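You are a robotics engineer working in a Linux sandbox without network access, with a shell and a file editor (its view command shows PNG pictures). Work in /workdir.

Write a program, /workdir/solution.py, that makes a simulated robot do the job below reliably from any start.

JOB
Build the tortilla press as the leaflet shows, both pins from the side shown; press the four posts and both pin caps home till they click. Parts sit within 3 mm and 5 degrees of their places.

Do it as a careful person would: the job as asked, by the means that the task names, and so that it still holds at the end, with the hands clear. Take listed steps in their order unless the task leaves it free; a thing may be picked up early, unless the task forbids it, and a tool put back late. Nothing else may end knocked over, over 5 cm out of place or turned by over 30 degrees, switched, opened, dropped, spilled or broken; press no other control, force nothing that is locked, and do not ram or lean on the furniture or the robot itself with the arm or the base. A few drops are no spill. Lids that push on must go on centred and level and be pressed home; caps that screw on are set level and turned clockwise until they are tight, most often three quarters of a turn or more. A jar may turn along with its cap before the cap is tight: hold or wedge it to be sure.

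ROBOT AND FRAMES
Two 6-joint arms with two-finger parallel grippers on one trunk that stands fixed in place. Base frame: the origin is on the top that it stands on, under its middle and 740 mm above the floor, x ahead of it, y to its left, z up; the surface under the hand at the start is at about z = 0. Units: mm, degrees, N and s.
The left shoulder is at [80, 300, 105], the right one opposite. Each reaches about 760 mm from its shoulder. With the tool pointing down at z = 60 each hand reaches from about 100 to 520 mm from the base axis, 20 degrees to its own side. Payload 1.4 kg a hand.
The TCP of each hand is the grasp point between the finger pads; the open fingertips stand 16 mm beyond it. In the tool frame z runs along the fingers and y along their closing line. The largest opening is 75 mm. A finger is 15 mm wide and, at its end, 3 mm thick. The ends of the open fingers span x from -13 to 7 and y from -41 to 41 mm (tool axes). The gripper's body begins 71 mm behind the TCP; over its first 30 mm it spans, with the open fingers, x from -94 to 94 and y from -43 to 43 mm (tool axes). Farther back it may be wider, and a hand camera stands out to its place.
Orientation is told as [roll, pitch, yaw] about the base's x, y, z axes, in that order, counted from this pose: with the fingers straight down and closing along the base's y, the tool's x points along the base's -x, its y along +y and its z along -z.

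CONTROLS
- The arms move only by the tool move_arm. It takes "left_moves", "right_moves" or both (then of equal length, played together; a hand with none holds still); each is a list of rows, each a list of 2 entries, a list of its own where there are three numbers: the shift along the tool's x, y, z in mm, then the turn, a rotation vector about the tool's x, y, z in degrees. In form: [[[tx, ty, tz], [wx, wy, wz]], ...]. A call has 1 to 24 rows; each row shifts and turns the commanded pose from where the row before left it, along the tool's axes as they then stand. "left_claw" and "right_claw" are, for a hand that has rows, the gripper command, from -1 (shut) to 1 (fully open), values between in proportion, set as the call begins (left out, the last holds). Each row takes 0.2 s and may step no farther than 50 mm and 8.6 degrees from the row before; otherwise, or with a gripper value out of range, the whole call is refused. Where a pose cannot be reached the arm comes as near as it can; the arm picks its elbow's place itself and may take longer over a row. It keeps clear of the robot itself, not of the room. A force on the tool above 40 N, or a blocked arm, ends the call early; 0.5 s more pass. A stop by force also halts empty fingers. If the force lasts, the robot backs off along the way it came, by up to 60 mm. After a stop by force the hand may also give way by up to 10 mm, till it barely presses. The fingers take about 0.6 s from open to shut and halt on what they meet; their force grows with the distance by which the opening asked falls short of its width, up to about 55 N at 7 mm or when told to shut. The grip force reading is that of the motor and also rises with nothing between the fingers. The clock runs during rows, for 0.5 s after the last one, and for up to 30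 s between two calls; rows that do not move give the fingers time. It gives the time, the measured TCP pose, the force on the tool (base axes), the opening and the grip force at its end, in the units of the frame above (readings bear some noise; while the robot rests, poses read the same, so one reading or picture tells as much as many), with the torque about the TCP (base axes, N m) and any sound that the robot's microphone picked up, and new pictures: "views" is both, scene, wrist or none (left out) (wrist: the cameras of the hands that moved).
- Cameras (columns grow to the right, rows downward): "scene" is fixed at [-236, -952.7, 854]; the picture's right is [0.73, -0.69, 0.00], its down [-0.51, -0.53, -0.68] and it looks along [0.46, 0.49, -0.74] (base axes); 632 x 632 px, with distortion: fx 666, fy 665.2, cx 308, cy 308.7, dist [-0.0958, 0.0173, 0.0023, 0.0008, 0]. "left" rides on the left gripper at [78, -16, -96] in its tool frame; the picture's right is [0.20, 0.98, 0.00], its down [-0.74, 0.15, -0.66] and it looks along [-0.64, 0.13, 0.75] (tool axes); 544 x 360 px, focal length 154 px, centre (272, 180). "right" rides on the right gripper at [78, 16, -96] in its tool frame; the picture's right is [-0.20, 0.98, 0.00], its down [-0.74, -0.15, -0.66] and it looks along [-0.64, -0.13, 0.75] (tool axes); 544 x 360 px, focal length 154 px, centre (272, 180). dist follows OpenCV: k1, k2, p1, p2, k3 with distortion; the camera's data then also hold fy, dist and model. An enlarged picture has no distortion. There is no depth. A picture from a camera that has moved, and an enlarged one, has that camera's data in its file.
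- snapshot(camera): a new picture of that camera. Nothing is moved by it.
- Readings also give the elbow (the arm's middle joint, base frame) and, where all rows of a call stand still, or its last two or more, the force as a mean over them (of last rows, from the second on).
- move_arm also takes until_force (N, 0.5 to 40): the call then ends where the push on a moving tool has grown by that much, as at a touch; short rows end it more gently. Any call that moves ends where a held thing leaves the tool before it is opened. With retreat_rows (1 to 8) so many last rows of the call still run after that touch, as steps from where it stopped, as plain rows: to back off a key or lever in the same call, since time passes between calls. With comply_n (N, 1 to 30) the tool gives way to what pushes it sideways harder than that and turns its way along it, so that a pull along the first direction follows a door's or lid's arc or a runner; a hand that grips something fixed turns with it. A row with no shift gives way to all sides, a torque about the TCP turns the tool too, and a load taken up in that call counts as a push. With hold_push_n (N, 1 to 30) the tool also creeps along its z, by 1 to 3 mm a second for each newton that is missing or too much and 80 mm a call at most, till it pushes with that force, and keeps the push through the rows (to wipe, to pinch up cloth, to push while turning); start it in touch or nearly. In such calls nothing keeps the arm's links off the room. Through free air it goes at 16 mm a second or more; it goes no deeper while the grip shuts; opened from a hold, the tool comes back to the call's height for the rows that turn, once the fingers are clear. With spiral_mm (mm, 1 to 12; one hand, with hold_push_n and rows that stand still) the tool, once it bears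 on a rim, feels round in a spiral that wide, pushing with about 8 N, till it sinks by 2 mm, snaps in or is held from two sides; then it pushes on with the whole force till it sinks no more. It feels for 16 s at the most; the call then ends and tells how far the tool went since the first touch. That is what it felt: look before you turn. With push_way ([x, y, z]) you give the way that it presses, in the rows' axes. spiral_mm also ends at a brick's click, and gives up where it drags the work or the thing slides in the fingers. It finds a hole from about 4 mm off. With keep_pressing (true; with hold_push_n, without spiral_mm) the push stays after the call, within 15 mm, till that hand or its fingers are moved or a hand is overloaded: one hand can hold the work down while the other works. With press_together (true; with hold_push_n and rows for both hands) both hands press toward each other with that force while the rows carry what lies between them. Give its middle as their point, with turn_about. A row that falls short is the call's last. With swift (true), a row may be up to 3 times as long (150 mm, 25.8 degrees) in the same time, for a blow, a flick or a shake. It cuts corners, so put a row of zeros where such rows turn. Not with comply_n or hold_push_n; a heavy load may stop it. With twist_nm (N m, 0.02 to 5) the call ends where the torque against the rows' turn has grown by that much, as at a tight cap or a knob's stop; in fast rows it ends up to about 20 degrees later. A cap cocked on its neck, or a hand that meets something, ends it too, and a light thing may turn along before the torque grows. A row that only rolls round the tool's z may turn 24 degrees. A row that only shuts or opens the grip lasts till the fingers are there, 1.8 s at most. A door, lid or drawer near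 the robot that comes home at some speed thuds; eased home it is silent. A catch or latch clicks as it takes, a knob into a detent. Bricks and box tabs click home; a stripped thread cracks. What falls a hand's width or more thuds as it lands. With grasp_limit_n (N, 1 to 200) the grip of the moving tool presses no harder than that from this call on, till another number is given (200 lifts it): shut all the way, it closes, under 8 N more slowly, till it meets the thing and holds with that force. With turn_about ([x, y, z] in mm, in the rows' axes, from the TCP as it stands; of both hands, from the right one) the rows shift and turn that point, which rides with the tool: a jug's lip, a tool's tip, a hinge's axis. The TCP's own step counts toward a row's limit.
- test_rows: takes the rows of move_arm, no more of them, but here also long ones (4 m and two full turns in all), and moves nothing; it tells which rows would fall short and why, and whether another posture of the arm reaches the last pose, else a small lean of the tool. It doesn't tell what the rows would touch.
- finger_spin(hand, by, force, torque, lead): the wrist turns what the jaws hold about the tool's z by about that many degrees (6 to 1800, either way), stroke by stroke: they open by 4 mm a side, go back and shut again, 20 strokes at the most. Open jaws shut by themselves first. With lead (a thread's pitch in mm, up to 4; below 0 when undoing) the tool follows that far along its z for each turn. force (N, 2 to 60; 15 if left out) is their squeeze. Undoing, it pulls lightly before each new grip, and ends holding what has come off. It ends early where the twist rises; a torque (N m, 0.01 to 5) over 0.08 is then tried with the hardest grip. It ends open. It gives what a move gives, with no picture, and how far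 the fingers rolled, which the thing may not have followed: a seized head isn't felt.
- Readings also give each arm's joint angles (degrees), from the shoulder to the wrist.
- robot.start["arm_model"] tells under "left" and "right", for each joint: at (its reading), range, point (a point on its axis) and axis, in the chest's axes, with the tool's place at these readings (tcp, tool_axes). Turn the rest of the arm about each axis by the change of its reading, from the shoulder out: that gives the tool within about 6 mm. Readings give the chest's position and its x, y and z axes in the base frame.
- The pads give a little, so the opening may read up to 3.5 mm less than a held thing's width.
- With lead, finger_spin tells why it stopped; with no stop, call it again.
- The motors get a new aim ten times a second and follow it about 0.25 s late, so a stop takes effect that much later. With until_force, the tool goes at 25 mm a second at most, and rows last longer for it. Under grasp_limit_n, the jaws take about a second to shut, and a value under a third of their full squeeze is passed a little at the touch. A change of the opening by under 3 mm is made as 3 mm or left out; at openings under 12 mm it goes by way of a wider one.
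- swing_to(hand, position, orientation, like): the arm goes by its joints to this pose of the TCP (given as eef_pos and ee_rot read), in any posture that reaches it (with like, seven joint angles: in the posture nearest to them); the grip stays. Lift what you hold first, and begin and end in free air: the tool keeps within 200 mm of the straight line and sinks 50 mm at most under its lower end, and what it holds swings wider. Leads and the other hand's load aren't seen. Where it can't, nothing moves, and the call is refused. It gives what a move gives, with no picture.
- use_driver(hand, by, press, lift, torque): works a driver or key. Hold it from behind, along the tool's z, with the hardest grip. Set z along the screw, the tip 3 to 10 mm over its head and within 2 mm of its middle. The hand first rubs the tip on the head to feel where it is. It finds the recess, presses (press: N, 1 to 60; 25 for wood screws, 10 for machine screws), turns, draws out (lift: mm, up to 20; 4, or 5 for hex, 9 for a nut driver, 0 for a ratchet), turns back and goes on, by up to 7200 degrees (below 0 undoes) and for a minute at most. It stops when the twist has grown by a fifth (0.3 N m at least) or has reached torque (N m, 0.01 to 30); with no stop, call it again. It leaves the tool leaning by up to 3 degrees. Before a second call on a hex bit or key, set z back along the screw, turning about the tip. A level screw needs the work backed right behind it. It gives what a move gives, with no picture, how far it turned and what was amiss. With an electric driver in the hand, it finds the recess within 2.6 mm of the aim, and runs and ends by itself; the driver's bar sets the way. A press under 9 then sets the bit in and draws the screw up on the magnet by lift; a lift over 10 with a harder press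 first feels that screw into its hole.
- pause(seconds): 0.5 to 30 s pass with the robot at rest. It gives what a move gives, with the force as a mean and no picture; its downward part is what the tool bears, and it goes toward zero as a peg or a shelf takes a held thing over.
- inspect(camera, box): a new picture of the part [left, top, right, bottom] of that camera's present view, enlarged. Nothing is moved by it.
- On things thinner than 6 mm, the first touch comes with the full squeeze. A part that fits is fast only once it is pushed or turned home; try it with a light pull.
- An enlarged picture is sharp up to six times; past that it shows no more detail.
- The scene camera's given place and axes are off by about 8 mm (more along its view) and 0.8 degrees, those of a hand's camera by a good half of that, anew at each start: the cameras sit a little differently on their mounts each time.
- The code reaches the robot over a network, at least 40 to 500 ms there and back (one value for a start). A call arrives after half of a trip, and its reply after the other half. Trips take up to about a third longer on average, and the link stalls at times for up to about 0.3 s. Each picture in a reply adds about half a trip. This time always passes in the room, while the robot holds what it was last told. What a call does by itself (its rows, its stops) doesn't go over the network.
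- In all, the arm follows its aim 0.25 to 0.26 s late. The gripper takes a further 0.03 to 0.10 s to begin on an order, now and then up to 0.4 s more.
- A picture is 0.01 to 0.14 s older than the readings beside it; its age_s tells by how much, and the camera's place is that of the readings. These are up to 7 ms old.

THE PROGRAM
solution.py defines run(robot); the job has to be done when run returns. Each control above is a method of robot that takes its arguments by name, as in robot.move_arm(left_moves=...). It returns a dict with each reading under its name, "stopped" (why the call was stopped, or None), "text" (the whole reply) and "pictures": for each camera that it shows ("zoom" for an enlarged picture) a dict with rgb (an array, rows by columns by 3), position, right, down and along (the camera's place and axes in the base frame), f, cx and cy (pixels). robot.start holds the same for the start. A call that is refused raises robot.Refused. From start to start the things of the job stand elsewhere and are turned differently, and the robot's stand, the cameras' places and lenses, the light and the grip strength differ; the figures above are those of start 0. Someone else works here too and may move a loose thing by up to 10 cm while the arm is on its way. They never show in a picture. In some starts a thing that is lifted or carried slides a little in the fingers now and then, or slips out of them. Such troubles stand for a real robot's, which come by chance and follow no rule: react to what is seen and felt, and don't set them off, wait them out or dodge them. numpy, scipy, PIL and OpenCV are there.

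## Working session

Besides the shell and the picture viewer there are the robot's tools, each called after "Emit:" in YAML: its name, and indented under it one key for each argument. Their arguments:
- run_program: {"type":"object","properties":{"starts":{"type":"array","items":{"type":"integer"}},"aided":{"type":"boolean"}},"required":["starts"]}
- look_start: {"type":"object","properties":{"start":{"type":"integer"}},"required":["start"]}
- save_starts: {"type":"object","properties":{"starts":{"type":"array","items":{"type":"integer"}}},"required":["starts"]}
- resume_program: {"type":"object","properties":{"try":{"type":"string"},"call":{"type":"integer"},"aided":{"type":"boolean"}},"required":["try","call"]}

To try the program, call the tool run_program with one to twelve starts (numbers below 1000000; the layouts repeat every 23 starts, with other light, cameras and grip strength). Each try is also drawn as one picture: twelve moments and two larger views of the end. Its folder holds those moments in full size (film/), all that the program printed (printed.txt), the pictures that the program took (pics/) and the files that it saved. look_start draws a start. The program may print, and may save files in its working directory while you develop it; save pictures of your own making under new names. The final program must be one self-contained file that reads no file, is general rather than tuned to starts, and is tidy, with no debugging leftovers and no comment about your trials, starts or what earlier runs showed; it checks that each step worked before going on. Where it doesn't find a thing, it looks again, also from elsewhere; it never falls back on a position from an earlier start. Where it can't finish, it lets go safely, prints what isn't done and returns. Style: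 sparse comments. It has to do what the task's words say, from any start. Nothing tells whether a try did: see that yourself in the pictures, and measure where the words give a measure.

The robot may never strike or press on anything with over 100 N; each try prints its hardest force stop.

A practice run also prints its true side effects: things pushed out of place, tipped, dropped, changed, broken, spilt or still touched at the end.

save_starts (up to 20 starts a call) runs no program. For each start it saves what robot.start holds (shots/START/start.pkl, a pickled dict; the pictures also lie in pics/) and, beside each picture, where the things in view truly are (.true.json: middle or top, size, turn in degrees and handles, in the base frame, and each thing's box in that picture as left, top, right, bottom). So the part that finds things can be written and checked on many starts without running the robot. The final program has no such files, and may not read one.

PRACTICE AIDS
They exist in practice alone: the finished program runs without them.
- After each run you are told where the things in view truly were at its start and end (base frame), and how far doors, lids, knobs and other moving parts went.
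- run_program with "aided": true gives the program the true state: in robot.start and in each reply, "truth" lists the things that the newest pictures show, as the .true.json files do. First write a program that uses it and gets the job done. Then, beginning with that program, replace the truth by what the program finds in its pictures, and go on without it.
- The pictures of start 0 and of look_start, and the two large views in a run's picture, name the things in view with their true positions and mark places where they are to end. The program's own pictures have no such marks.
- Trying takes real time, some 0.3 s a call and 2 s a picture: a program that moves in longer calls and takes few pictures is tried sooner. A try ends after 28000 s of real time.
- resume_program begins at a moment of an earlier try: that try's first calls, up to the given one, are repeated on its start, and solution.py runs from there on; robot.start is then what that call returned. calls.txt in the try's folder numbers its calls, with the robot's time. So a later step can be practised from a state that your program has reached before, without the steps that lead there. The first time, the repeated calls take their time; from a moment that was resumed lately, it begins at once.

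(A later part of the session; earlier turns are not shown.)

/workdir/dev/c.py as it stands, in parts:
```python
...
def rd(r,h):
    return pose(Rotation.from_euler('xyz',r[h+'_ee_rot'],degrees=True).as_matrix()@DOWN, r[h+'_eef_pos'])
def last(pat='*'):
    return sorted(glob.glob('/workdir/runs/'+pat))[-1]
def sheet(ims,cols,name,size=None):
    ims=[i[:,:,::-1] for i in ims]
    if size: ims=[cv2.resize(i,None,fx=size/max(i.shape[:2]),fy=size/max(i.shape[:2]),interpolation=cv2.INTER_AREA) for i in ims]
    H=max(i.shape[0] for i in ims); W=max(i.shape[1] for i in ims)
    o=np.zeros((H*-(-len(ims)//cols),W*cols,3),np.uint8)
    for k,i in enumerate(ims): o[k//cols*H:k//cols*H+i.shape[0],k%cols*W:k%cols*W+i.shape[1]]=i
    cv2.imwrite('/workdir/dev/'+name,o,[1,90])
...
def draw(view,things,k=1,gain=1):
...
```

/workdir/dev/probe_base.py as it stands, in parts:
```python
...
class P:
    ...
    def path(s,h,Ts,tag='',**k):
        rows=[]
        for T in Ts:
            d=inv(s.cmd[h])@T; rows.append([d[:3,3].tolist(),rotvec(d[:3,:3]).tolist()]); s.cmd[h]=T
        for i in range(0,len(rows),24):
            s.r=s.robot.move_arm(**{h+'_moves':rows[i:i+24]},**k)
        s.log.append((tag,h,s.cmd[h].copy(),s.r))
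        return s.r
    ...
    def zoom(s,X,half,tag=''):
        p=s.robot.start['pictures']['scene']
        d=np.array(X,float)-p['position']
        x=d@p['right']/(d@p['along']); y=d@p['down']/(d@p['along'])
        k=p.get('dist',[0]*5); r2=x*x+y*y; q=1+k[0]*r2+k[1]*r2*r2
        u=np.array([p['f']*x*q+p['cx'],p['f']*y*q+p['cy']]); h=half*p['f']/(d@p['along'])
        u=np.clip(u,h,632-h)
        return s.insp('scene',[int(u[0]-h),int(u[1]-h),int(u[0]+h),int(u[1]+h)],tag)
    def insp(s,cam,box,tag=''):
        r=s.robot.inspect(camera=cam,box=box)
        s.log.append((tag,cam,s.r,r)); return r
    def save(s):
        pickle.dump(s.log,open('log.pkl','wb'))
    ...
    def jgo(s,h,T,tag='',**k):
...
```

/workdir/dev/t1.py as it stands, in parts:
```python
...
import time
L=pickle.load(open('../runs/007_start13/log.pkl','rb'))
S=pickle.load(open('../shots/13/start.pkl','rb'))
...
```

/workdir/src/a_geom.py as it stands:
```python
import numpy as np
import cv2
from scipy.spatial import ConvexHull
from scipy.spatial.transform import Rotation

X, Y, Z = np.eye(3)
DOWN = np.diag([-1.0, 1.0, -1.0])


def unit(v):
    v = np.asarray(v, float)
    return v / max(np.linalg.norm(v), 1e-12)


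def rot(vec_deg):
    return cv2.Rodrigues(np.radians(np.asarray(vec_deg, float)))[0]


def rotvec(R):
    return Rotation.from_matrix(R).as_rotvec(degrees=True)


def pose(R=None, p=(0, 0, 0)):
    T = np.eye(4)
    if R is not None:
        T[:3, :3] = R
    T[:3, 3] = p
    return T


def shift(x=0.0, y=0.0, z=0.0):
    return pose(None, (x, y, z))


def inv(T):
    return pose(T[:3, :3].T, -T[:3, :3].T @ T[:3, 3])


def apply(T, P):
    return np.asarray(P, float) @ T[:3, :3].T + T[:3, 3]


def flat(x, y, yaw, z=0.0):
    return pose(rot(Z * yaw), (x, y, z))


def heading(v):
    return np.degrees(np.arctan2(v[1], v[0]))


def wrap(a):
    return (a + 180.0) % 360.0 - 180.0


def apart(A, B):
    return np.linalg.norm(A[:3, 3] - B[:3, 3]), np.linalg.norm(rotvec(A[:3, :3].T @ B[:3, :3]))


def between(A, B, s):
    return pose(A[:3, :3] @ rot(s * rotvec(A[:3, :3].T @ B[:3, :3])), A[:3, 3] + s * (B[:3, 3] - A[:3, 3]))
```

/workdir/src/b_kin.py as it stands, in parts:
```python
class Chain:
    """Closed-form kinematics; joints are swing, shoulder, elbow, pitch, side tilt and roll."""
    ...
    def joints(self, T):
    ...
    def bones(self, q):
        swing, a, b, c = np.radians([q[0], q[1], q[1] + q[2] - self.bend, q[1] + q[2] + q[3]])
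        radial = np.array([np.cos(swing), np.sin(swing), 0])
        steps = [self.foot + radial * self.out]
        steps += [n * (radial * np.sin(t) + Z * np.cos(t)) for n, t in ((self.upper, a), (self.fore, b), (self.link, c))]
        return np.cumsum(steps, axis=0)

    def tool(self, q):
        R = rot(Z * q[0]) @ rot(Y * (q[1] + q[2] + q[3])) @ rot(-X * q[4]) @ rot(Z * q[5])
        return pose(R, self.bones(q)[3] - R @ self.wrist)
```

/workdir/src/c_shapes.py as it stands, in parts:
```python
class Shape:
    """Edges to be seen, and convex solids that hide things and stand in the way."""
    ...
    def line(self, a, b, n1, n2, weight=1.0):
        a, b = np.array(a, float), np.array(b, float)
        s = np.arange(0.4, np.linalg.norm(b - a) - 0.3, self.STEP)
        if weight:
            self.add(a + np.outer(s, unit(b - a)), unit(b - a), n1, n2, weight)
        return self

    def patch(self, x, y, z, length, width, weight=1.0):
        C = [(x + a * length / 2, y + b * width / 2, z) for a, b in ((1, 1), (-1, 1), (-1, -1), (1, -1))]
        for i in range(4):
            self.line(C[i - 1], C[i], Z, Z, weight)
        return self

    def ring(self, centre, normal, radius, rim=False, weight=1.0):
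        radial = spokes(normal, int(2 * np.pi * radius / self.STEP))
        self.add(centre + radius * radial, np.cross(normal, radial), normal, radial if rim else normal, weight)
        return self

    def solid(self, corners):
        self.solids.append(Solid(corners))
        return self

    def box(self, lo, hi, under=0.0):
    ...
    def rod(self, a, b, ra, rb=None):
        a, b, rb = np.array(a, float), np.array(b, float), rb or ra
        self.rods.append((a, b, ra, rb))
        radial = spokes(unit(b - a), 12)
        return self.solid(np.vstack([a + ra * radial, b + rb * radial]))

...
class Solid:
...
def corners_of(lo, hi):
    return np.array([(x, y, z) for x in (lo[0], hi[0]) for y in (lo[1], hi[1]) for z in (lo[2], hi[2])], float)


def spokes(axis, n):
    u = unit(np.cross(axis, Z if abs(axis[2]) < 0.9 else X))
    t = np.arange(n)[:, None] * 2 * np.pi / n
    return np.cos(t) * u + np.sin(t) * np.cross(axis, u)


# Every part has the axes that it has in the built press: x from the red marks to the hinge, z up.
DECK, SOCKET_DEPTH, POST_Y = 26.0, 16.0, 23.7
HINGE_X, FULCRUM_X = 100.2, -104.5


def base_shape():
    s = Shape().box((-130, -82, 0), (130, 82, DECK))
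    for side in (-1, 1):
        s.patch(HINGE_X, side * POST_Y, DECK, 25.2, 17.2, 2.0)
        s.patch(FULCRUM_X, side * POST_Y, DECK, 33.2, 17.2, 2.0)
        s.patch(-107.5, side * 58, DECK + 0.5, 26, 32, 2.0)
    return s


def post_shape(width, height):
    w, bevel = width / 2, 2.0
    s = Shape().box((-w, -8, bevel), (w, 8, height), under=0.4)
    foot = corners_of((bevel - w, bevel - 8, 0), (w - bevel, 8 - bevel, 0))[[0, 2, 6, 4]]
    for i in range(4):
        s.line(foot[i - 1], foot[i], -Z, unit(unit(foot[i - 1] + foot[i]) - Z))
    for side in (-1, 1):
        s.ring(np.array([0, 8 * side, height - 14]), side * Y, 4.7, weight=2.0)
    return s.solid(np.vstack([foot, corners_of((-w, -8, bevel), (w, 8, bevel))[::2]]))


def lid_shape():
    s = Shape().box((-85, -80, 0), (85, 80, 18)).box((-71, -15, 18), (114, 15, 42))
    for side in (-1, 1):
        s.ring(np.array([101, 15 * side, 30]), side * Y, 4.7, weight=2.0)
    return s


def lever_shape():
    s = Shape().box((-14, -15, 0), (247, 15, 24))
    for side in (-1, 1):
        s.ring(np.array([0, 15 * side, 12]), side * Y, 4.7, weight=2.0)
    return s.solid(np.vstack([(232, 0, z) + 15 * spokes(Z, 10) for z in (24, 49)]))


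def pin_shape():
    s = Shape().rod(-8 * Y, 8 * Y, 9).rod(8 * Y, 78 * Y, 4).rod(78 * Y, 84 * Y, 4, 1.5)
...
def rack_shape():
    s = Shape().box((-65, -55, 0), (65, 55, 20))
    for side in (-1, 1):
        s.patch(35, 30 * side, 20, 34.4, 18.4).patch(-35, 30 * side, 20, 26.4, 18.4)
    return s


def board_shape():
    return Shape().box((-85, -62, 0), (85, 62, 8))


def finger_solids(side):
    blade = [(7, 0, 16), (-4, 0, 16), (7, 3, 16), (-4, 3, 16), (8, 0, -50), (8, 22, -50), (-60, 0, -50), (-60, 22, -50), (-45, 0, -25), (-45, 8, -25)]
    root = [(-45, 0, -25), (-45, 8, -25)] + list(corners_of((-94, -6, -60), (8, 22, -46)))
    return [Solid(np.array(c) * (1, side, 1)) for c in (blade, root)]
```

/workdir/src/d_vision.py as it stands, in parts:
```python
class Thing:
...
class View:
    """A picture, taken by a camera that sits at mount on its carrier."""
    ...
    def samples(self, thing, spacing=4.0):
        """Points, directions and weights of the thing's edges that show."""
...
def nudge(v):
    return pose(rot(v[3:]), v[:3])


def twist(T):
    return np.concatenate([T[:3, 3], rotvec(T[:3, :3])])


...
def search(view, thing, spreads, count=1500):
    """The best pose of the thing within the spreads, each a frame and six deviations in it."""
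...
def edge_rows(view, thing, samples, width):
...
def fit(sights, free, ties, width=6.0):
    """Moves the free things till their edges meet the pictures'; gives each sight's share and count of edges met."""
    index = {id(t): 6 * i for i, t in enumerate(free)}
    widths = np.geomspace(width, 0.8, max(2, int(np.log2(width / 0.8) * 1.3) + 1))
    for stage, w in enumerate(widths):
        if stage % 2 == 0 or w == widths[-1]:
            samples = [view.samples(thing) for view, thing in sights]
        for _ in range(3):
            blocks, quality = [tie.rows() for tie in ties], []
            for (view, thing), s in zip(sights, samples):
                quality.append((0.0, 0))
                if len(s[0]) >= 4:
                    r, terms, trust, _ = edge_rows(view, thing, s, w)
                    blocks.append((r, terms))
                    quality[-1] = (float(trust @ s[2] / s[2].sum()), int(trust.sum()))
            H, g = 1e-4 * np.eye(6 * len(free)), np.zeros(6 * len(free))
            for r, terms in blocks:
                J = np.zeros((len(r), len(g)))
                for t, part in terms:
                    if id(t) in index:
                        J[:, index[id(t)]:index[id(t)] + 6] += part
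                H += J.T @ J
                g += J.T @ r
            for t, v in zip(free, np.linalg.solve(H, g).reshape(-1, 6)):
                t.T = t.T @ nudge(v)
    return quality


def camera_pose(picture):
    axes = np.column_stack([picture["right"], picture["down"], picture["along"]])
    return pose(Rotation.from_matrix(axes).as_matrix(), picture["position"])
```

View /workdir/dev/o.jpg

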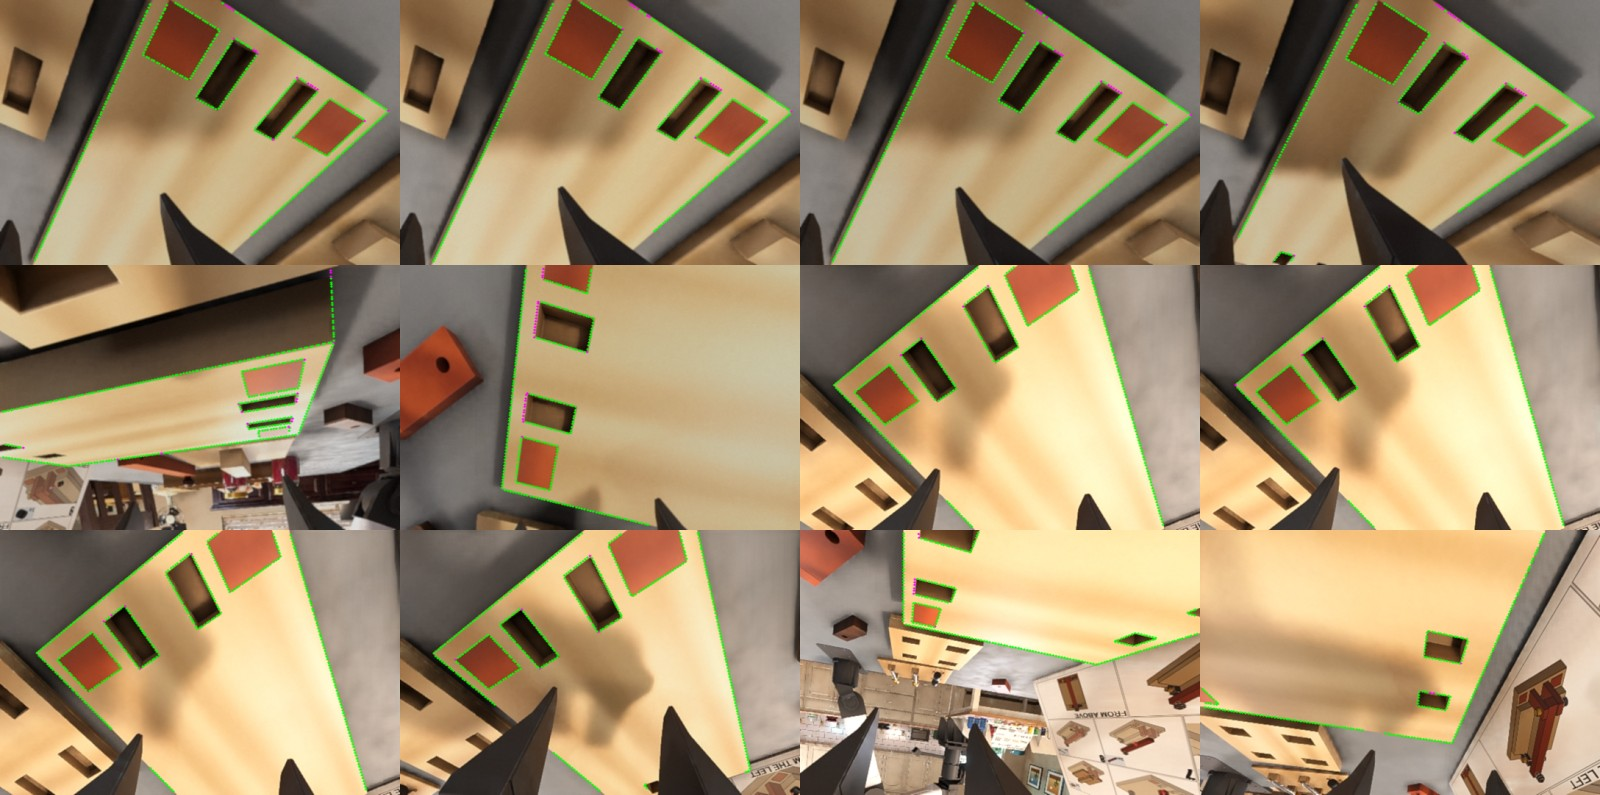

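```bash
cd /workdir/dev; cat > t2.py <<'E'
from c import *
from scipy.optimize import least_squares
out=pickle.load(open('t1.pkl','rb'))
S=pickle.load(open('../shots/13/start.pkl','rb'))
def grav(ch,q):
    def U(q):
        b=ch.bones(q); T=ch.tool(q)
        return (1.3*(b[0,2]+b[1,2])/2+1.0*(b[1,2]+b[2,2])/2+0.45*b[3,2]+0.35*apply(T,(-44,0,-150))[2]+0.6*apply(T,(-40,0,-75))[2])*9.8e-3
    return np.array([(U(q+d*.5)-U(q-d*.5))*57.3 for d in np.eye(6)])
for h in('right','left'):
    ch=Chain(S['arm_model'][h],np.array(S['chest position']))
    D=[o for o in out if o[1]==h and o[5][1]>100]; D=D[:2]+D[13:]
    Q=[ch.joints(o[2]) for o in D]; G=[grav(ch,q) for q in Q]
    for useg in (0,1):
        def res(x):
            r=[twist(inv(ch.tool(q+x[:6]-useg*x[12:18]*g)@nudge(x[6:12]))@o[3])/[1,1,1,.2,.2,.2] for o,q,g in zip(D,Q,G)]
            return np.concatenate(r+[x/[3,3,3,3,3,3,5,5,5,.4,.4,.4,1,1,1,2,2,2]])
        x=least_squares(res,np.zeros(18)).x
        print(h,useg,x[:12],x[12:].round(2).tolist(),'rms',(res(x)[:-18].reshape(-1,6).std(0)*[1,1,1,.2,.2,.2]).round(2).tolist())
print(G[0],G[-3])
E
python3 t2.py
cat > dims.py <<'E'
from c import *
def report(sights,thr=0.2):
    acc={}
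    for v,t in sights:
        s=v.samples(t,3)
        if len(s[0])<5: continue
        r,terms,tr,miss=edge_rows(v,t,s,2.5)
        J=terms[0][1][:,:3]
        for p,d,j,rr in zip(s[0],s[1],J,r):
            k=np.abs(d).argmax()
            key=tuple('*' if a==k else round(float(p[a]),1) for a in range(3)) if abs(d[k])>.9999 else None
            if key: acc.setdefault(key,[]).append((j,rr))
    for k,a in sorted(acc.items(),key=str):
        if len(a)<15: continue
        J=np.array([x[0] for x in a]); r=np.array([x[1] for x in a]); H=J.T@J
        d=np.linalg.solve(H+np.eye(3)*.05*np.trace(H)+1e-9*np.eye(3),J.T@r)
        if np.abs(d).max()>thr: print('  ',k,d.round(2).tolist(),len(a))
def wrist_view(L,i):
    tag,h,c,r=L[i]
    p=r['pictures']['zoom']; R=rd(c,h); hand=Thing(T=R.copy()); scr=[]
    for sd in(-1,1):
        s=Shape(); s.solids=finger_solids(sd); scr.append((Thing('f',s,R@shift(0,sd*c[h+'_finger_gap']/2,0)),4))
    return View(p,hand,inv(R)@camera_pose(p),scr)
def locate(v,t,s=(6,6,6,3,3,3),s2=(2,2,0,0,0,1)):
    F=v.carrier.T@shift(-44,0,-166); tie=Tie(None,t,F,np.array(s)*3)
    t.T=search(v,t,[(t.T,np.array(s2)),(F,np.array(s))])
    return fit([(v,t)],[t],[tie],10)[0]
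if __name__=='__main__':
    L=pickle.load(open('../runs/007_start13/log.pkl','rb'))
    ims=[]
    lying=lambda x,y,yaw,h: flat(x,y,yaw+90,8)@pose(rot(X*90))@shift(0,0,-h/2)
    for n,sh,T,idx in [('base',base_shape(),flat(340,70,0),[5,44,46,52,56,58,86,129,131,133,135,141,145,147,149]),
        ('lid',lid_shape(),flat(290,314,88)@shift(-14.5),[152,154,156,158,162]),('lever',lever_shape(),flat(425,349,92)@shift(-116.5),[152,154,156,158,160,162]),
        ('board',board_shape(),flat(240,-265,5),[61,63,65]),('rack',rack_shape(),flat(255,-95,0),[67,69,71]),
        ('tall',post_shape(32,84),lying(139,40,-137+180,84),[73,75,77]),('short',post_shape(24,60),lying(126,-93,45+180,60),[79,81,83])]:
        S=[];Q=[]
        for i in idx:
            v=wrist_view(L,i); t=Thing(n,sh,T.copy()); Q.append(round(locate(v,t)[0],2)); S.append((v,t))
            if n!='base' and i in (152,154,160,162,63,65,69,73,75,77,79,81) and (n,i) not in(('lid',162),('lever',152),('lever',154)): ims.append(draw(v,[t]))
        print(n,Q); report(S)
    sheet(ims,4,'o.jpg',480)
E
python3 dims.py
```

```text
right 0 [ 0.4  1.2 -0.5  1.  -2.8 -3.2  3.5 -0.  -3.8 -0.8  0.3 -0.1] [0.0, 0.0, 0.0, 0.0, 0.0, 0.0] rms [2.22, 0.95, 2.35, 0.18, 0.15, 0.18]
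right 1 [ 0.4  2.7 -1.5  1.  -3.  -3.2  3.3  0.5 -5.3 -0.9  0.4 -0.1] [-0.0, -0.17, 0.21, -0.7, -1.19, -0.0] rms [1.33, 0.79, 1.26, 0.16, 0.2, 0.26]
left 0 [-1.1  0.2 -0.  -0.2  3.   0.6  4.7 -1.8 -2.4  0.2  0.3  0. ] [0.0, 0.0, 0.0, 0.0, 0.0, 0.0] rms [0.81, 0.61, 0.92, 0.11, 0.16, 0.14]
left 1 [-1.1  0.5 -1.5 -0.1  3.   0.6  4.4 -2.  -2.5  0.3  0.3  0. ] [0.0, -0.04, 0.31, -0.54, 0.1, 0.0] rms [0.72, 0.68, 0.59, 0.11, 0.14, 0.15]
[ 0.  -7.6 -4.7  0.  -0.  -0. ] [ 0.  -9.  -5.1 -0.4 -0.2  0. ]
base [0.88, 0.86, 0.89, 0.87, 0.85, 0.85, 0.92, 0.92, 0.87, 0.94, 0.92, 0.94, 0.94, 0.95, 0.92]
   ('*', -15.1, 26.0) [-0.0, -0.45, -0.04] 358
   ('*', -32.3, 26.0) [-0.0, 0.51, 0.15] 351
   ('*', -74.0, 26.5) [0.0, 0.21, -0.12] 200
   ('*', 15.1, 26.0) [-0.0, 0.46, 0.28] 348
   ('*', 32.3, 26.0) [0.0, -0.35, -0.25] 337
   ('*', 74.0, 26.5) [0.0, -0.05, -0.29] 110
   (-120.5, '*', 26.5) [0.26, -0.0, -0.19] 324
   (-121.1, '*', 26.0) [0.56, -0.0, -0.22] 227
   (-130.0, '*', 26.0) [-0.48, 0.0, -0.13] 846
   (112.8, '*', 26.0) [-0.58, 0.0, -0.39] 107
   (130.0, -82.0, '*') [-0.29, 0.1, 0.0] 42
   (87.6, '*', 26.0) [0.09, -0.0, 0.22] 117
lid [0.91, 0.83, 0.92, 0.93, 0.89]
   ('*', -15.0, 42.0) [0.0, -0.24, -0.19] 478
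   ('*', 15.0, 42.0) [0.0, 0.21, 0.01] 474
   (-71.0, '*', 42.0) [1.29, -0.0, 0.68] 45
   (-85.0, '*', 18.0) [-0.01, -0.0, 0.36] 154
   (114.0, '*', 42.0) [-1.13, 0.0, -0.99] 37
   (85.0, '*', 18.0) [0.11, -0.0, 0.25] 241
lever [0.95, 0.96, 0.96, 0.97, 0.94, 0.99]
   (-14.0, 15.0, '*') [-0.22, -0.25, -0.0] 21
board [0.94, 0.95, 0.83]
rack [0.91, 0.86, 0.92]
   ('*', -20.8, 20.0) [-0.0, -0.29, -0.22] 160
   ('*', -39.2, 20.0) [-0.0, 0.37, -0.12] 158
   ('*', 39.2, 20.0) [0.0, -0.4, -0.44] 66
   (-21.8, '*', 20.0) [-0.07, 0.0, 0.53] 68
   (-48.2, '*', 20.0) [0.64, -0.0, 0.21] 73
   (17.8, '*', 20.0) [0.51, 0.0, 0.02] 45
   (52.2, '*', 20.0) [-0.27, 0.0, 0.02] 79
tall [0.85, 0.91, 0.87]
   ('*', -6.0, 0.0) [0.0, -0.29, 0.08] 67
   ('*', 6.0, 0.0) [-0.0, 0.48, -0.12] 96
   ('*', 8.0, 2.0) [-0.0, 0.28, 0.23] 109
   (-14.0, '*', 0.0) [-0.42, 0.0, -0.07] 22
   (-16.0, '*', 2.0) [-0.26, 0.0, -0.07] 25
   (-16.0, -8.0, '*') [0.07, 0.2, -0.0] 201
   (16.0, 8.0, '*') [0.01, -0.26, 0.0] 198
short [0.8, 0.84, 0.85]
   ('*', -8.0, 60.0) [-0.0, 0.31, 0.44] 68
   ('*', 8.0, 2.0) [-0.0, 0.31, 0.35] 98
   ('*', 8.0, 60.0) [-0.0, 0.13, 0.98] 100
   (12.0, '*', 2.0) [-0.0, 0.0, 0.21] 32
   (12.0, '*', 60.0) [0.09, -0.0, 0.53] 43
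```

View /workdir/dev/o.jpg

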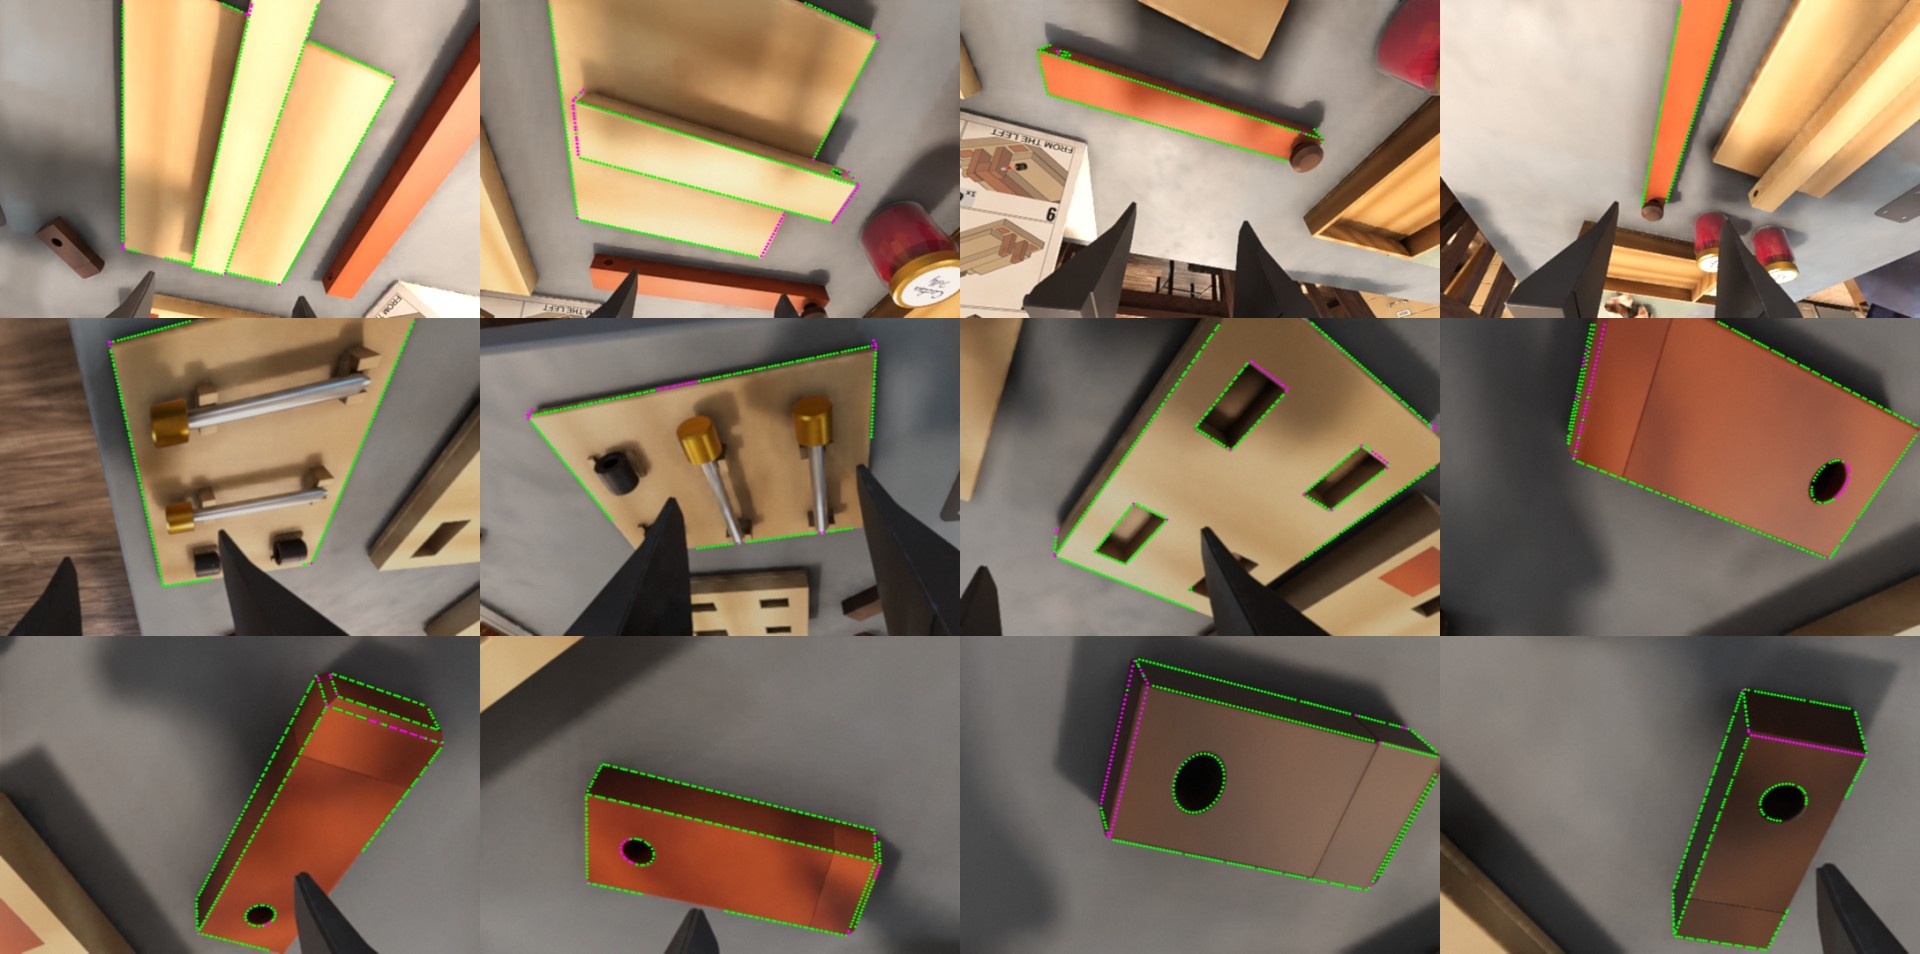

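```bash
cd /workdir/dev
cat > t3.py <<'E'
from dims import *
L=pickle.load(open('../runs/007_start13/log.pkl','rb'))
Zs={s:pickle.load(open(f'../runs/005_start{s}/zooms.pkl','rb')) for s in(11,20)}
def post(w,h):
    def f(bev,bz,hole,r,seam,H):
        s = Shape().box((-w, -8, bz), (w, 8, H), under=0.4)
        foot = corners_of((bev - w, bev - 8, 0), (w - bev, 8 - bev, 0))[[0, 2, 6, 4]]
        for i in range(4): s.line(foot[i - 1], foot[i], -Z, unit(unit(foot[i - 1] + foot[i]) - Z))
        for side in (-1, 1):
            s.ring(np.array([0, 8 * side, hole]), side * Y, r, weight=2.0)
        return s.solid(np.vstack([foot, corners_of((-w, -8, bz), (w, 8, bz))[::2]]))
    return f,dict(bev=2,bz=2,hole=h-14,r=4.6,seam=16,H=h)
def lid(a,b,hole,t,top,w,px,py,hz):
    s = Shape().box((-px, -py, 0), (px, py, t)).box((a, -w, t), (b, w, top))
    for side in (-1, 1): s.ring(np.array([hole, w * side, hz]), side * Y, 4.6, weight=2.0)
    return s
def lever(hole,t,w,hz):
    s = Shape().box((-14, -w, 0), (247, w, t))
    for side in (-1, 1): s.ring(np.array([hole, w * side, hz]), side * Y, 4.6, weight=2.0)
    return s
def pin(hd,r,tp,rt,R):
    s = Shape().rod(-8 * Y, hd * Y, R).rod(hd * Y, tp * Y, r).rod(tp * Y, 84 * Y, r, rt)
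    return s.ring(-8 * Y, -Y, R, True).ring(hd * Y, Y, R, True).ring(84 * Y, Y, rt, True)
def base(hx,fx,py,cl,mx,my,mz,d,lx):
    s = Shape().box((-lx, -82, 26-d), (lx, 82, 26))
    for side in (-1, 1):
        s.patch(hx, side * py, 26, 24+cl, 16+cl, 2.0); s.patch(fx, side * py, 26, 32+cl, 16+cl, 2.0); s.patch(mx, side * my, 26+mz, 26, 32, 2.0)
    return s
lying=lambda x,y,yaw,h: flat(x,y,yaw+270,8)@pose(rot(X*90))@shift(0,0,-h/2)
jobs=[('short',*post(12,60),[(i,lying(126,-93,45,60)) for i in(79,81,83)]+[((20,5),lying(485,-395,-158,60))]),
('tall',*post(16,84),[(i,lying(139,40,-137,84)) for i in(73,75,77)]+[((11,7),lying(391,-98,-81,84))]),
('lid',lid,dict(a=-69,b=113,hole=101,t=18,top=42,w=15,px=85,py=80,hz=30),[(i,flat(290,314,88)@shift(-14.5)) for i in(152,154,156,158,162)]+[((20,1),flat(201,89,-13)@shift(-14.5))]),
('lever',lever,dict(hole=0,t=24,w=15,hz=12),[(i,flat(425,349,92)@shift(-116.5)) for i in(152,154,160)]+[((20,2),flat(410,144,79)@shift(-116.5)),((20,0),flat(410,144,79)@shift(-116.5)),((11,0),flat(460,320,90)@shift(-116.5))]),
('pin',pin,dict(hd=8,r=4,tp=78,rt=1.5,R=9),[((11,4),flat(258,-276,0,22)),((20,4),flat(273,-444,-5,22)@shift(0,-38)),(63,flat(240,-268,5,22)@shift(0,-38))]),
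('base',base,dict(hx=100,fx=-104,py=23.7,cl=.5,mx=-107,my=58,mz=.5,d=26,lx=130),[(i,flat(340,70,0)) for i in(5,46,56,58,86,133,145,147,149)]+[((11,0),flat(340,70,0)),((20,0),flat(328,-121,-2))])]
ims=[]
for n,f,P,V in jobs:
    S=[]
    for i,T in V:
        t=Thing(n,f(**P),T)
        if isinstance(i,int): v=wrist_view(L,i); q=locate(v,t)
        else:
            p=Zs[i[0]][i[1]][1]; v=View(p,Thing(T=camera_pose(p)),np.eye(4))
            t.T=search(v,t,[(v.T,np.array([5,5,8,.5,.5,.5]))],3000); q=fit([(v,t)],[t],[Tie(None,t,t.T,[20,20,20,1,1,1])])[0]
        if q[0]>.6: S.append((v,t,t.T.copy()))
        else: print('skip',i,q)
    def cost(P):
        sh=f(**P); c=0
        for v,t,T in S:
            t.shape=sh; t.T=T.copy(); fit([(v,t)],[t],[Tie(None,t,t.T,[20,20,20,2,2,2])],2.5)
            s=v.samples(t,1.5); m=edge_rows(v,t,s,2.0)[3]; c+=(s[2]*m**2/(m**2+3)).sum()/s[2].sum()
        return c/len(S)
    best=cost(P); c0=best
    for st in (1,.5,.25):
        for k in P:
            if k=='seam': continue
            for sg in(1,-1):
                while True:
                    Q=dict(P); Q[k]+=sg*st*(.4 if k in('r','R','cl','py') else 1)
                    if k in('rt','bev','bz') and Q[k]<.3: break
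                    c=cost(Q)
                    if c<best-2e-4: best,P=c,Q
                    else: break
    cost(P); print(n,round(c0,3),round(best,3),{k:round(v,2) for k,v in P.items()},flush=True)
E
time python3 t3.py
python3 -c "
from dims import *
L=pickle.load(open('../runs/006_start22/log.pkl','rb'))
ims=[]
for i,e in enumerate(L):
    if e[0]=='grip':
        p=e[3]['pictures']['zoom']; v=View(p,Thing(T=camera_pose(p)),np.eye(4)); R=rd(e[2],'right')
        im=np.ascontiguousarray(np.uint8(255*(v.rgb/255.)**.5))
        ims.append(im); print(i,inv(R)[:3,:3]@v.T[:3,2]*10)
sheet(ims[2:5],3,'o.jpg')
"
```

```text
short 0.217 0.1 {'bev': 1.5, 'bz': 2, 'hole': 45.25, 'r': 4.6, 'seam': 16, 'H': 60.5}
tall 0.184 0.105 {'bev': 1.5, 'bz': 2.25, 'hole': 69.25, 'r': 4.4, 'seam': 16, 'H': 84.25}
lid 0.097 0.04 {'a': -69.5, 'b': 111.5, 'hole': 100, 't': 16.75, 'top': 42, 'w': 15, 'px': 86, 'py': 79.6, 'hz': 30}
lever 0.118 0.061 {'hole': 2, 't': 24, 'w': 15, 'hz': 12}
pin 0.193 0.153 {'hd': 7, 'r': 4, 'tp': 79.5, 'rt': 1.0, 'R': 8.7}
base 0.053 0.039 {'hx': 100, 'fx': -103.75, 'py': 23.7, 'cl': 0.3, 'mx': -107, 'my': 58, 'mz': -0.25, 'd': 26, 'lx': 130}
78 [-5.9 -6.4  4.9]
80 [ 6.3 -6.   4.9]
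82 [-8.7 -0.4  4.9]
84 [ 0.3 -8.7  5. ]
92 [ 0.3 -8.7  5. ]
real	0m46.943s
user	0m45.141s
sys	0m0.874s
```

View /workdir/dev/o.jpg

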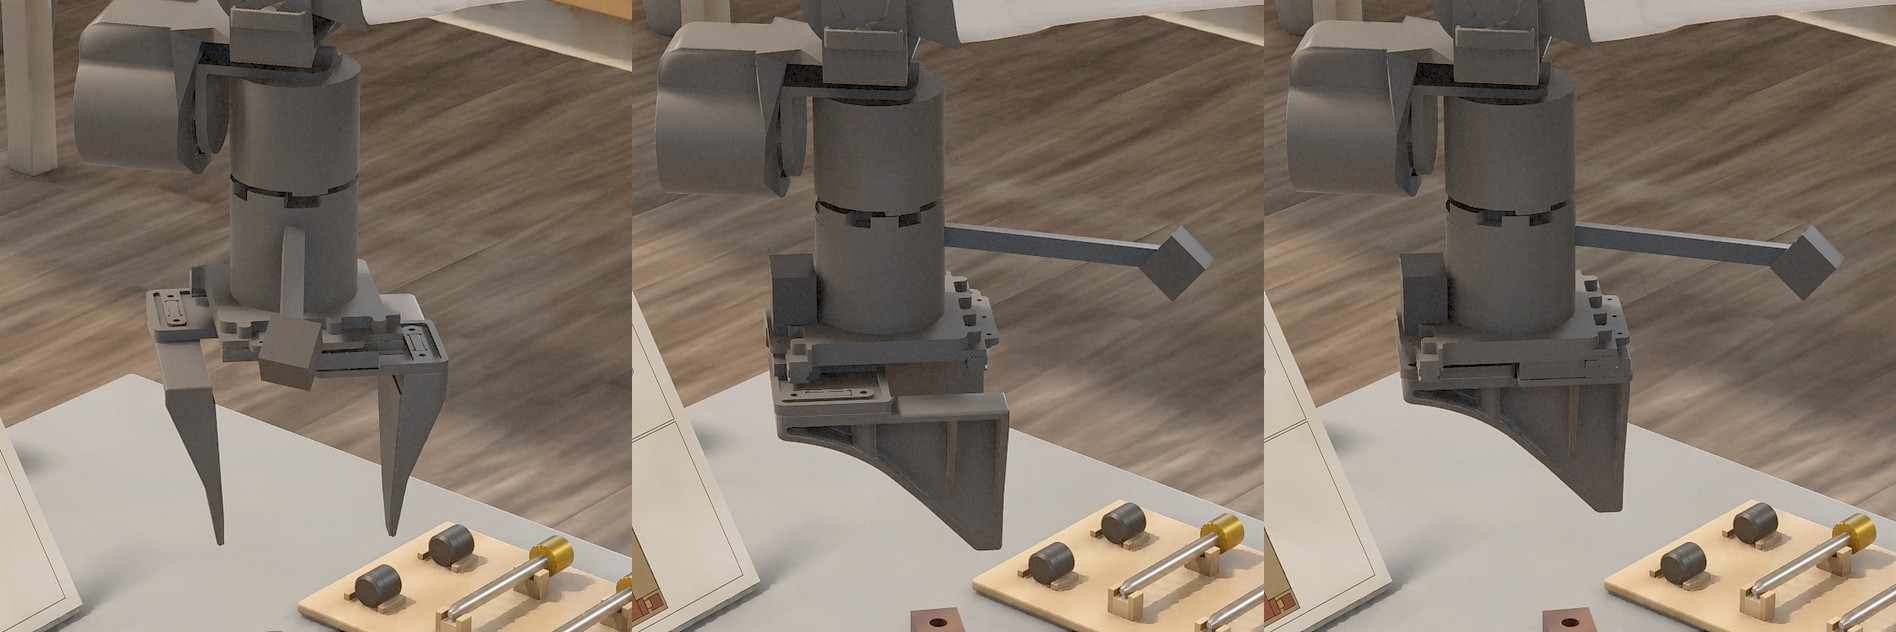

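```bash
cd /workdir; python3 - <<'E'
import re
s=open('src/c_shapes.py').read()
i=s.index('# Every part has')
s=s[:i]+'''# Every part has the axes that it has in the built press: x from the red marks to the hinge, z up.
DECK, SOCKET_DEPTH, POST_Y = 26.0, 15.0, 23.7
HINGE_X, FULCRUM_X = 100.0, -104.0
BORE = 4.55


def base_shape():
    s = Shape().box((-130, -82, 0), (130, 82, DECK))
    for side in (-1, 1):
        s.patch(HINGE_X, side * POST_Y, DECK, 24.4, 16.4, 2.0)
        s.patch(FULCRUM_X, side * POST_Y, DECK, 32.4, 16.4, 2.0)
        s.patch(-107, side * 58, DECK, 26, 32, 2.0)
    return s


def post_shape(width, height):
    w = width / 2
    s = Shape().box((-w, -8, 2), (w, 8, height), under=0.4)
    foot = corners_of((1.5 - w, -6.5, 0), (w - 1.5, 6.5, 0))[[0, 2, 6, 4]]
    for i in range(4):
        s.line(foot[i - 1], foot[i], -Z, unit(unit(foot[i - 1] + foot[i]) - Z))
    for side in (-1, 1):
        s.ring(np.array([0, 8 * side, height - 15]), side * Y, BORE, weight=2.0)
    return s.solid(np.vstack([foot, corners_of((-w, -8, 2), (w, 8, 2))[::2]]))


def lid_shape():
    s = Shape().box((-86, -79.7, 0), (86, 79.7, 17.2)).box((-70, -15, 17.2), (112, 15, 42))
    for side in (-1, 1):
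        s.ring(np.array([HINGE_X, 15 * side, 30]), side * Y, BORE, weight=2.0)
    return s


def lever_shape():
    s = Shape().box((-116, -15, 0), (145, 15, 24))
    for side in (-1, 1):
        s.ring(np.array([FULCRUM_X, 15 * side, 12]), side * Y, BORE, weight=2.0)
    return s.solid(np.vstack([(130, 0, z) + 15 * spokes(Z, 10) for z in (24, 49)]))


def pin_shape():
    s = Shape().rod(-8 * Y, 7.5 * Y, 8.9).rod(7.5 * Y, 79 * Y, 4).rod(79 * Y, 84 * Y, 4, 1.3)
    return s.ring(-8 * Y, -Y, 8.6, True).ring(7.5 * Y, Y, 8.6, True).ring(84 * Y, Y, 1.3, True)


def cap_shape():
    s = Shape().rod(-9 * Y, 9 * Y, 9)
    return s.ring(-9 * Y, -Y, 9, True).ring(9 * Y, Y, 9, True)


def rack_shape():
    s = Shape().box((-65, -55, 0), (65, 55, 20))
    for side in (-1, 1):
        s.patch(35, 30 * side, 20, 33.8, 17.8).patch(-35, 30 * side, 20, 25.8, 17.8)
    return s


def board_shape():
    return Shape().box((-85, -62, 0), (85, 62, 8))


def finger_solids(side):
    blade = [(7, 0, 16), (-4, 0, 16), (7, 3, 16), (-4, 3, 16), (8, 0, -50), (8, 22, -50), (-60, 0, -50), (-60, 22, -50), (-45, 0, -25), (-45, 8, -25)]
    root = [(-45, 0, -25), (-45, 8, -25)] + list(corners_of((-94, -6, -60), (8, 22, -46)))
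    return [Solid(np.array(c) * (1, side, 1)) for c in (blade, root)]
'''
open('src/c_shapes.py','w').write(s)
E
cat > dev/p3.py <<'E'
def run(robot):
    p=P(robot)
    T={t['name']:t for t in robot.start['truth']}
    try:
        p.zoom(T['press base']['centre'],330,'base')
        for h,s in(('right',-1),('left',1)):
            p.jgo(h,pose(rot(Z*-s*70)@DOWN@rot(Y*15),(300,s*170,150)),'A')
            for claw in (1,-0.1,-0.6):
                p.path(h,[p.cmd[h]]*3,'claw',**{h+'_claw':claw})
                w={1:80,-0.1:55,-0.6:55}[claw]
                p.insp(h,[272-w,180-w*2//3,272+w,180+w*2//3],'fingers')
    finally: p.save()
E
cat src/a_geom.py src/b_kin.py dev/probe_base.py dev/p3.py > solution.py
```

```text
(no output)
```

Emit:
run_program:
  starts: [21,14]
  aided: true

```text
start 21: the program ran to its end; ended at 9 s after 13 calls; force stops 0; side effects: none; picture: runs/008_start21/film.png
truly, at the start (base frame, mm): press base middle [300.0, 93.0, 14.0], turned 88.0 degrees; press lid middle [249.0, 313.0, 21.0], turned -105.0 degrees; press lever middle [557.0, 275.0, 25.0], turned -93.0 degrees; hinge pin middle [233.0, -260.0, 22.0], turned -3.0 degrees; hinge pin middle [288.0, -262.0, 22.0], turned -3.0 degrees; short post middle [415.0, -71.0, 8.0], turned 125.0 degrees; short post middle [127.0, -74.0, 8.0], turned 162.0 degrees; tall post middle [438.0, -284.0, 8.0], turned 159.0 degrees; tall post middle [32.0, -140.0, 8.0], turned 163.0 degrees; pin cap middle [342.0, -225.0, 17.0], turned 178.0 degrees; pin cap middle [340.0, -285.0, 17.0], turned 178.0 degrees; pin board middle [288.0, -258.0, 11.0], turned -92.0 degrees; cactus jelly jar middle [320.0, 495.0, 41.0], turned -90.0 degrees; post rack middle [255.0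, -95.0, 10.0], turned -90.0 degrees; cactus jelly jar middle [210.0, 495.0, 41.0], turned -90.0 degrees; tortilla press leaflet middle [602.0, -84.0, 133.0], turned -89.0 degrees
truly, at the end (base frame, mm): press base middle [300.0, 93.0, 14.0], turned 88.0 degrees; press lid middle [249.0, 313.0, 21.0], turned -105.0 degrees; press lever middle [557.0, 275.0, 25.0], turned -93.0 degrees; hinge pin middle [233.0, -260.0, 22.0], turned -3.0 degrees; hinge pin middle [288.0, -262.0, 22.0], turned -3.0 degrees; short post middle [415.0, -71.0, 8.0], turned 125.0 degrees; short post middle [127.0, -74.0, 8.0], turned 162.0 degrees; tall post middle [438.0, -284.0, 8.0], turned 159.0 degrees; tall post middle [32.0, -140.0, 8.0], turned 163.0 degrees; pin cap middle [342.0, -225.0, 17.0], turned 178.0 degrees; pin cap middle [340.0, -285.0, 17.0], turned 178.0 degrees; pin board middle [288.0, -258.0, 11.0], turned -92.0 degrees; cactus jelly jar middle [320.0, 495.0, 41.0], turned -90.0 degrees; post rack middle [255.0, -95.0, 10.0], turned -90.0 degrees; cactus jelly jar middle [210.0, 495.0, 41.0], turned -90.0 degrees; tortilla press leaflet middle [602.0, -84.0, 133.0], turned -89.0 degrees
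unreachable A [ 38.  19.  81.  93.  -8. -31.]
unreachable A [-38.  19.  81.  93.   8.  31.]

start 14: the program ran to its end; ended at 13 s after 13 calls; force stops 0; side effects: none; picture: runs/008_start14/film.png
truly, at the start (base frame, mm): press base middle [297.0, -17.0, 14.0], turned -89.0 degrees; press lid middle [242.0, 235.0, 21.0], turned -91.0 degrees; press lever middle [502.0, 240.0, 25.0], turned 25.0 degrees; hinge pin middle [199.0, -368.0, 22.0], turned 2.0 degrees; hinge pin middle [254.0, -365.0, 22.0], turned 2.0 degrees; short post middle [148.0, -226.0, 8.0], turned 109.0 degrees; short post middle [227.0, -257.0, 8.0], turned -60.0 degrees; tall post middle [425.0, -280.0, 8.0], turned 59.0 degrees; tall post middle [79.0, -86.0, 8.0], turned -148.0 degrees; pin cap middle [305.0, -324.0, 17.0], turned -178.0 degrees; pin cap middle [308.0, -384.0, 17.0], turned -178.0 degrees; cactus jelly jar middle [320.0, 395.0, 41.0], turned -90.0 degrees; pin board middle [254.0, -361.0, 11.0], turned -88.0 degrees; post rack middle [258.0, -190.0, 10.0], turned -90.0 degrees; cactus jelly jar middle [210.0, 395.0, 41.0], turned -90.0 degrees; tortilla press leaflet middle [596.0, -124.0, 133.0], turned -90.0 degrees
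truly, at the end (base frame, mm): press base middle [297.0, -17.0, 14.0], turned -89.0 degrees; press lid middle [242.0, 235.0, 21.0], turned -91.0 degrees; press lever middle [502.0, 240.0, 25.0], turned 25.0 degrees; hinge pin middle [199.0, -368.0, 22.0], turned 2.0 degrees; hinge pin middle [254.0, -365.0, 22.0], turned 2.0 degrees; short post middle [148.0, -226.0, 8.0], turned 109.0 degrees; short post middle [227.0, -257.0, 8.0], turned -60.0 degrees; tall post middle [425.0, -280.0, 8.0], turned 59.0 degrees; tall post middle [79.0, -86.0, 8.0], turned -148.0 degrees; pin cap middle [305.0, -324.0, 17.0], turned -178.0 degrees; pin cap middle [308.0, -384.0, 17.0], turned -178.0 degrees; cactus jelly jar middle [320.0, 395.0, 41.0], turned -90.0 degrees; pin board middle [254.0, -361.0, 11.0], turned -88.0 degrees; post rack middle [258.0, -190.0, 10.0], turned -90.0 degrees; cactus jelly jar middle [210.0, 395.0, 41.0], turned -90.0 degrees; tortilla press leaflet middle [596.0, -124.0, 133.0], turned -90.0 degrees
unreachable A [ 38.  19.  81.  93.  -8. -31.]
unreachable A [-38.  19.  81.  93.   8.  31.]
```

```bash
cd /workdir/dev; python3 -c "
from c import *
ims=[]
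for s in (21,14):
  L=pickle.load(open(last(f'*start{s}')+'/log.pkl','rb'))
  z=[e[3]['pictures']['zoom']['rgb'] for e in L if isinstance(e[2],dict)]
  print([e[2][e[1]+'_finger_gap'] for e in L if e[0]=='fingers'])
  g=lambda a: np.uint8(255*(a/255.)**.6)
  ims+=[z[0]]+[np.vstack([g(z[k]),g(z[k+1+(s==14)])[:272]]) for k in (1,4)]
sheet(ims,3,'o.jpg')
"
```

```text
[75.0, 33.2, 15.4, 75.0, 33.9, 14.7]
[75.0, 33.3, 15.3, 75.0, 33.3, 15.3]
```

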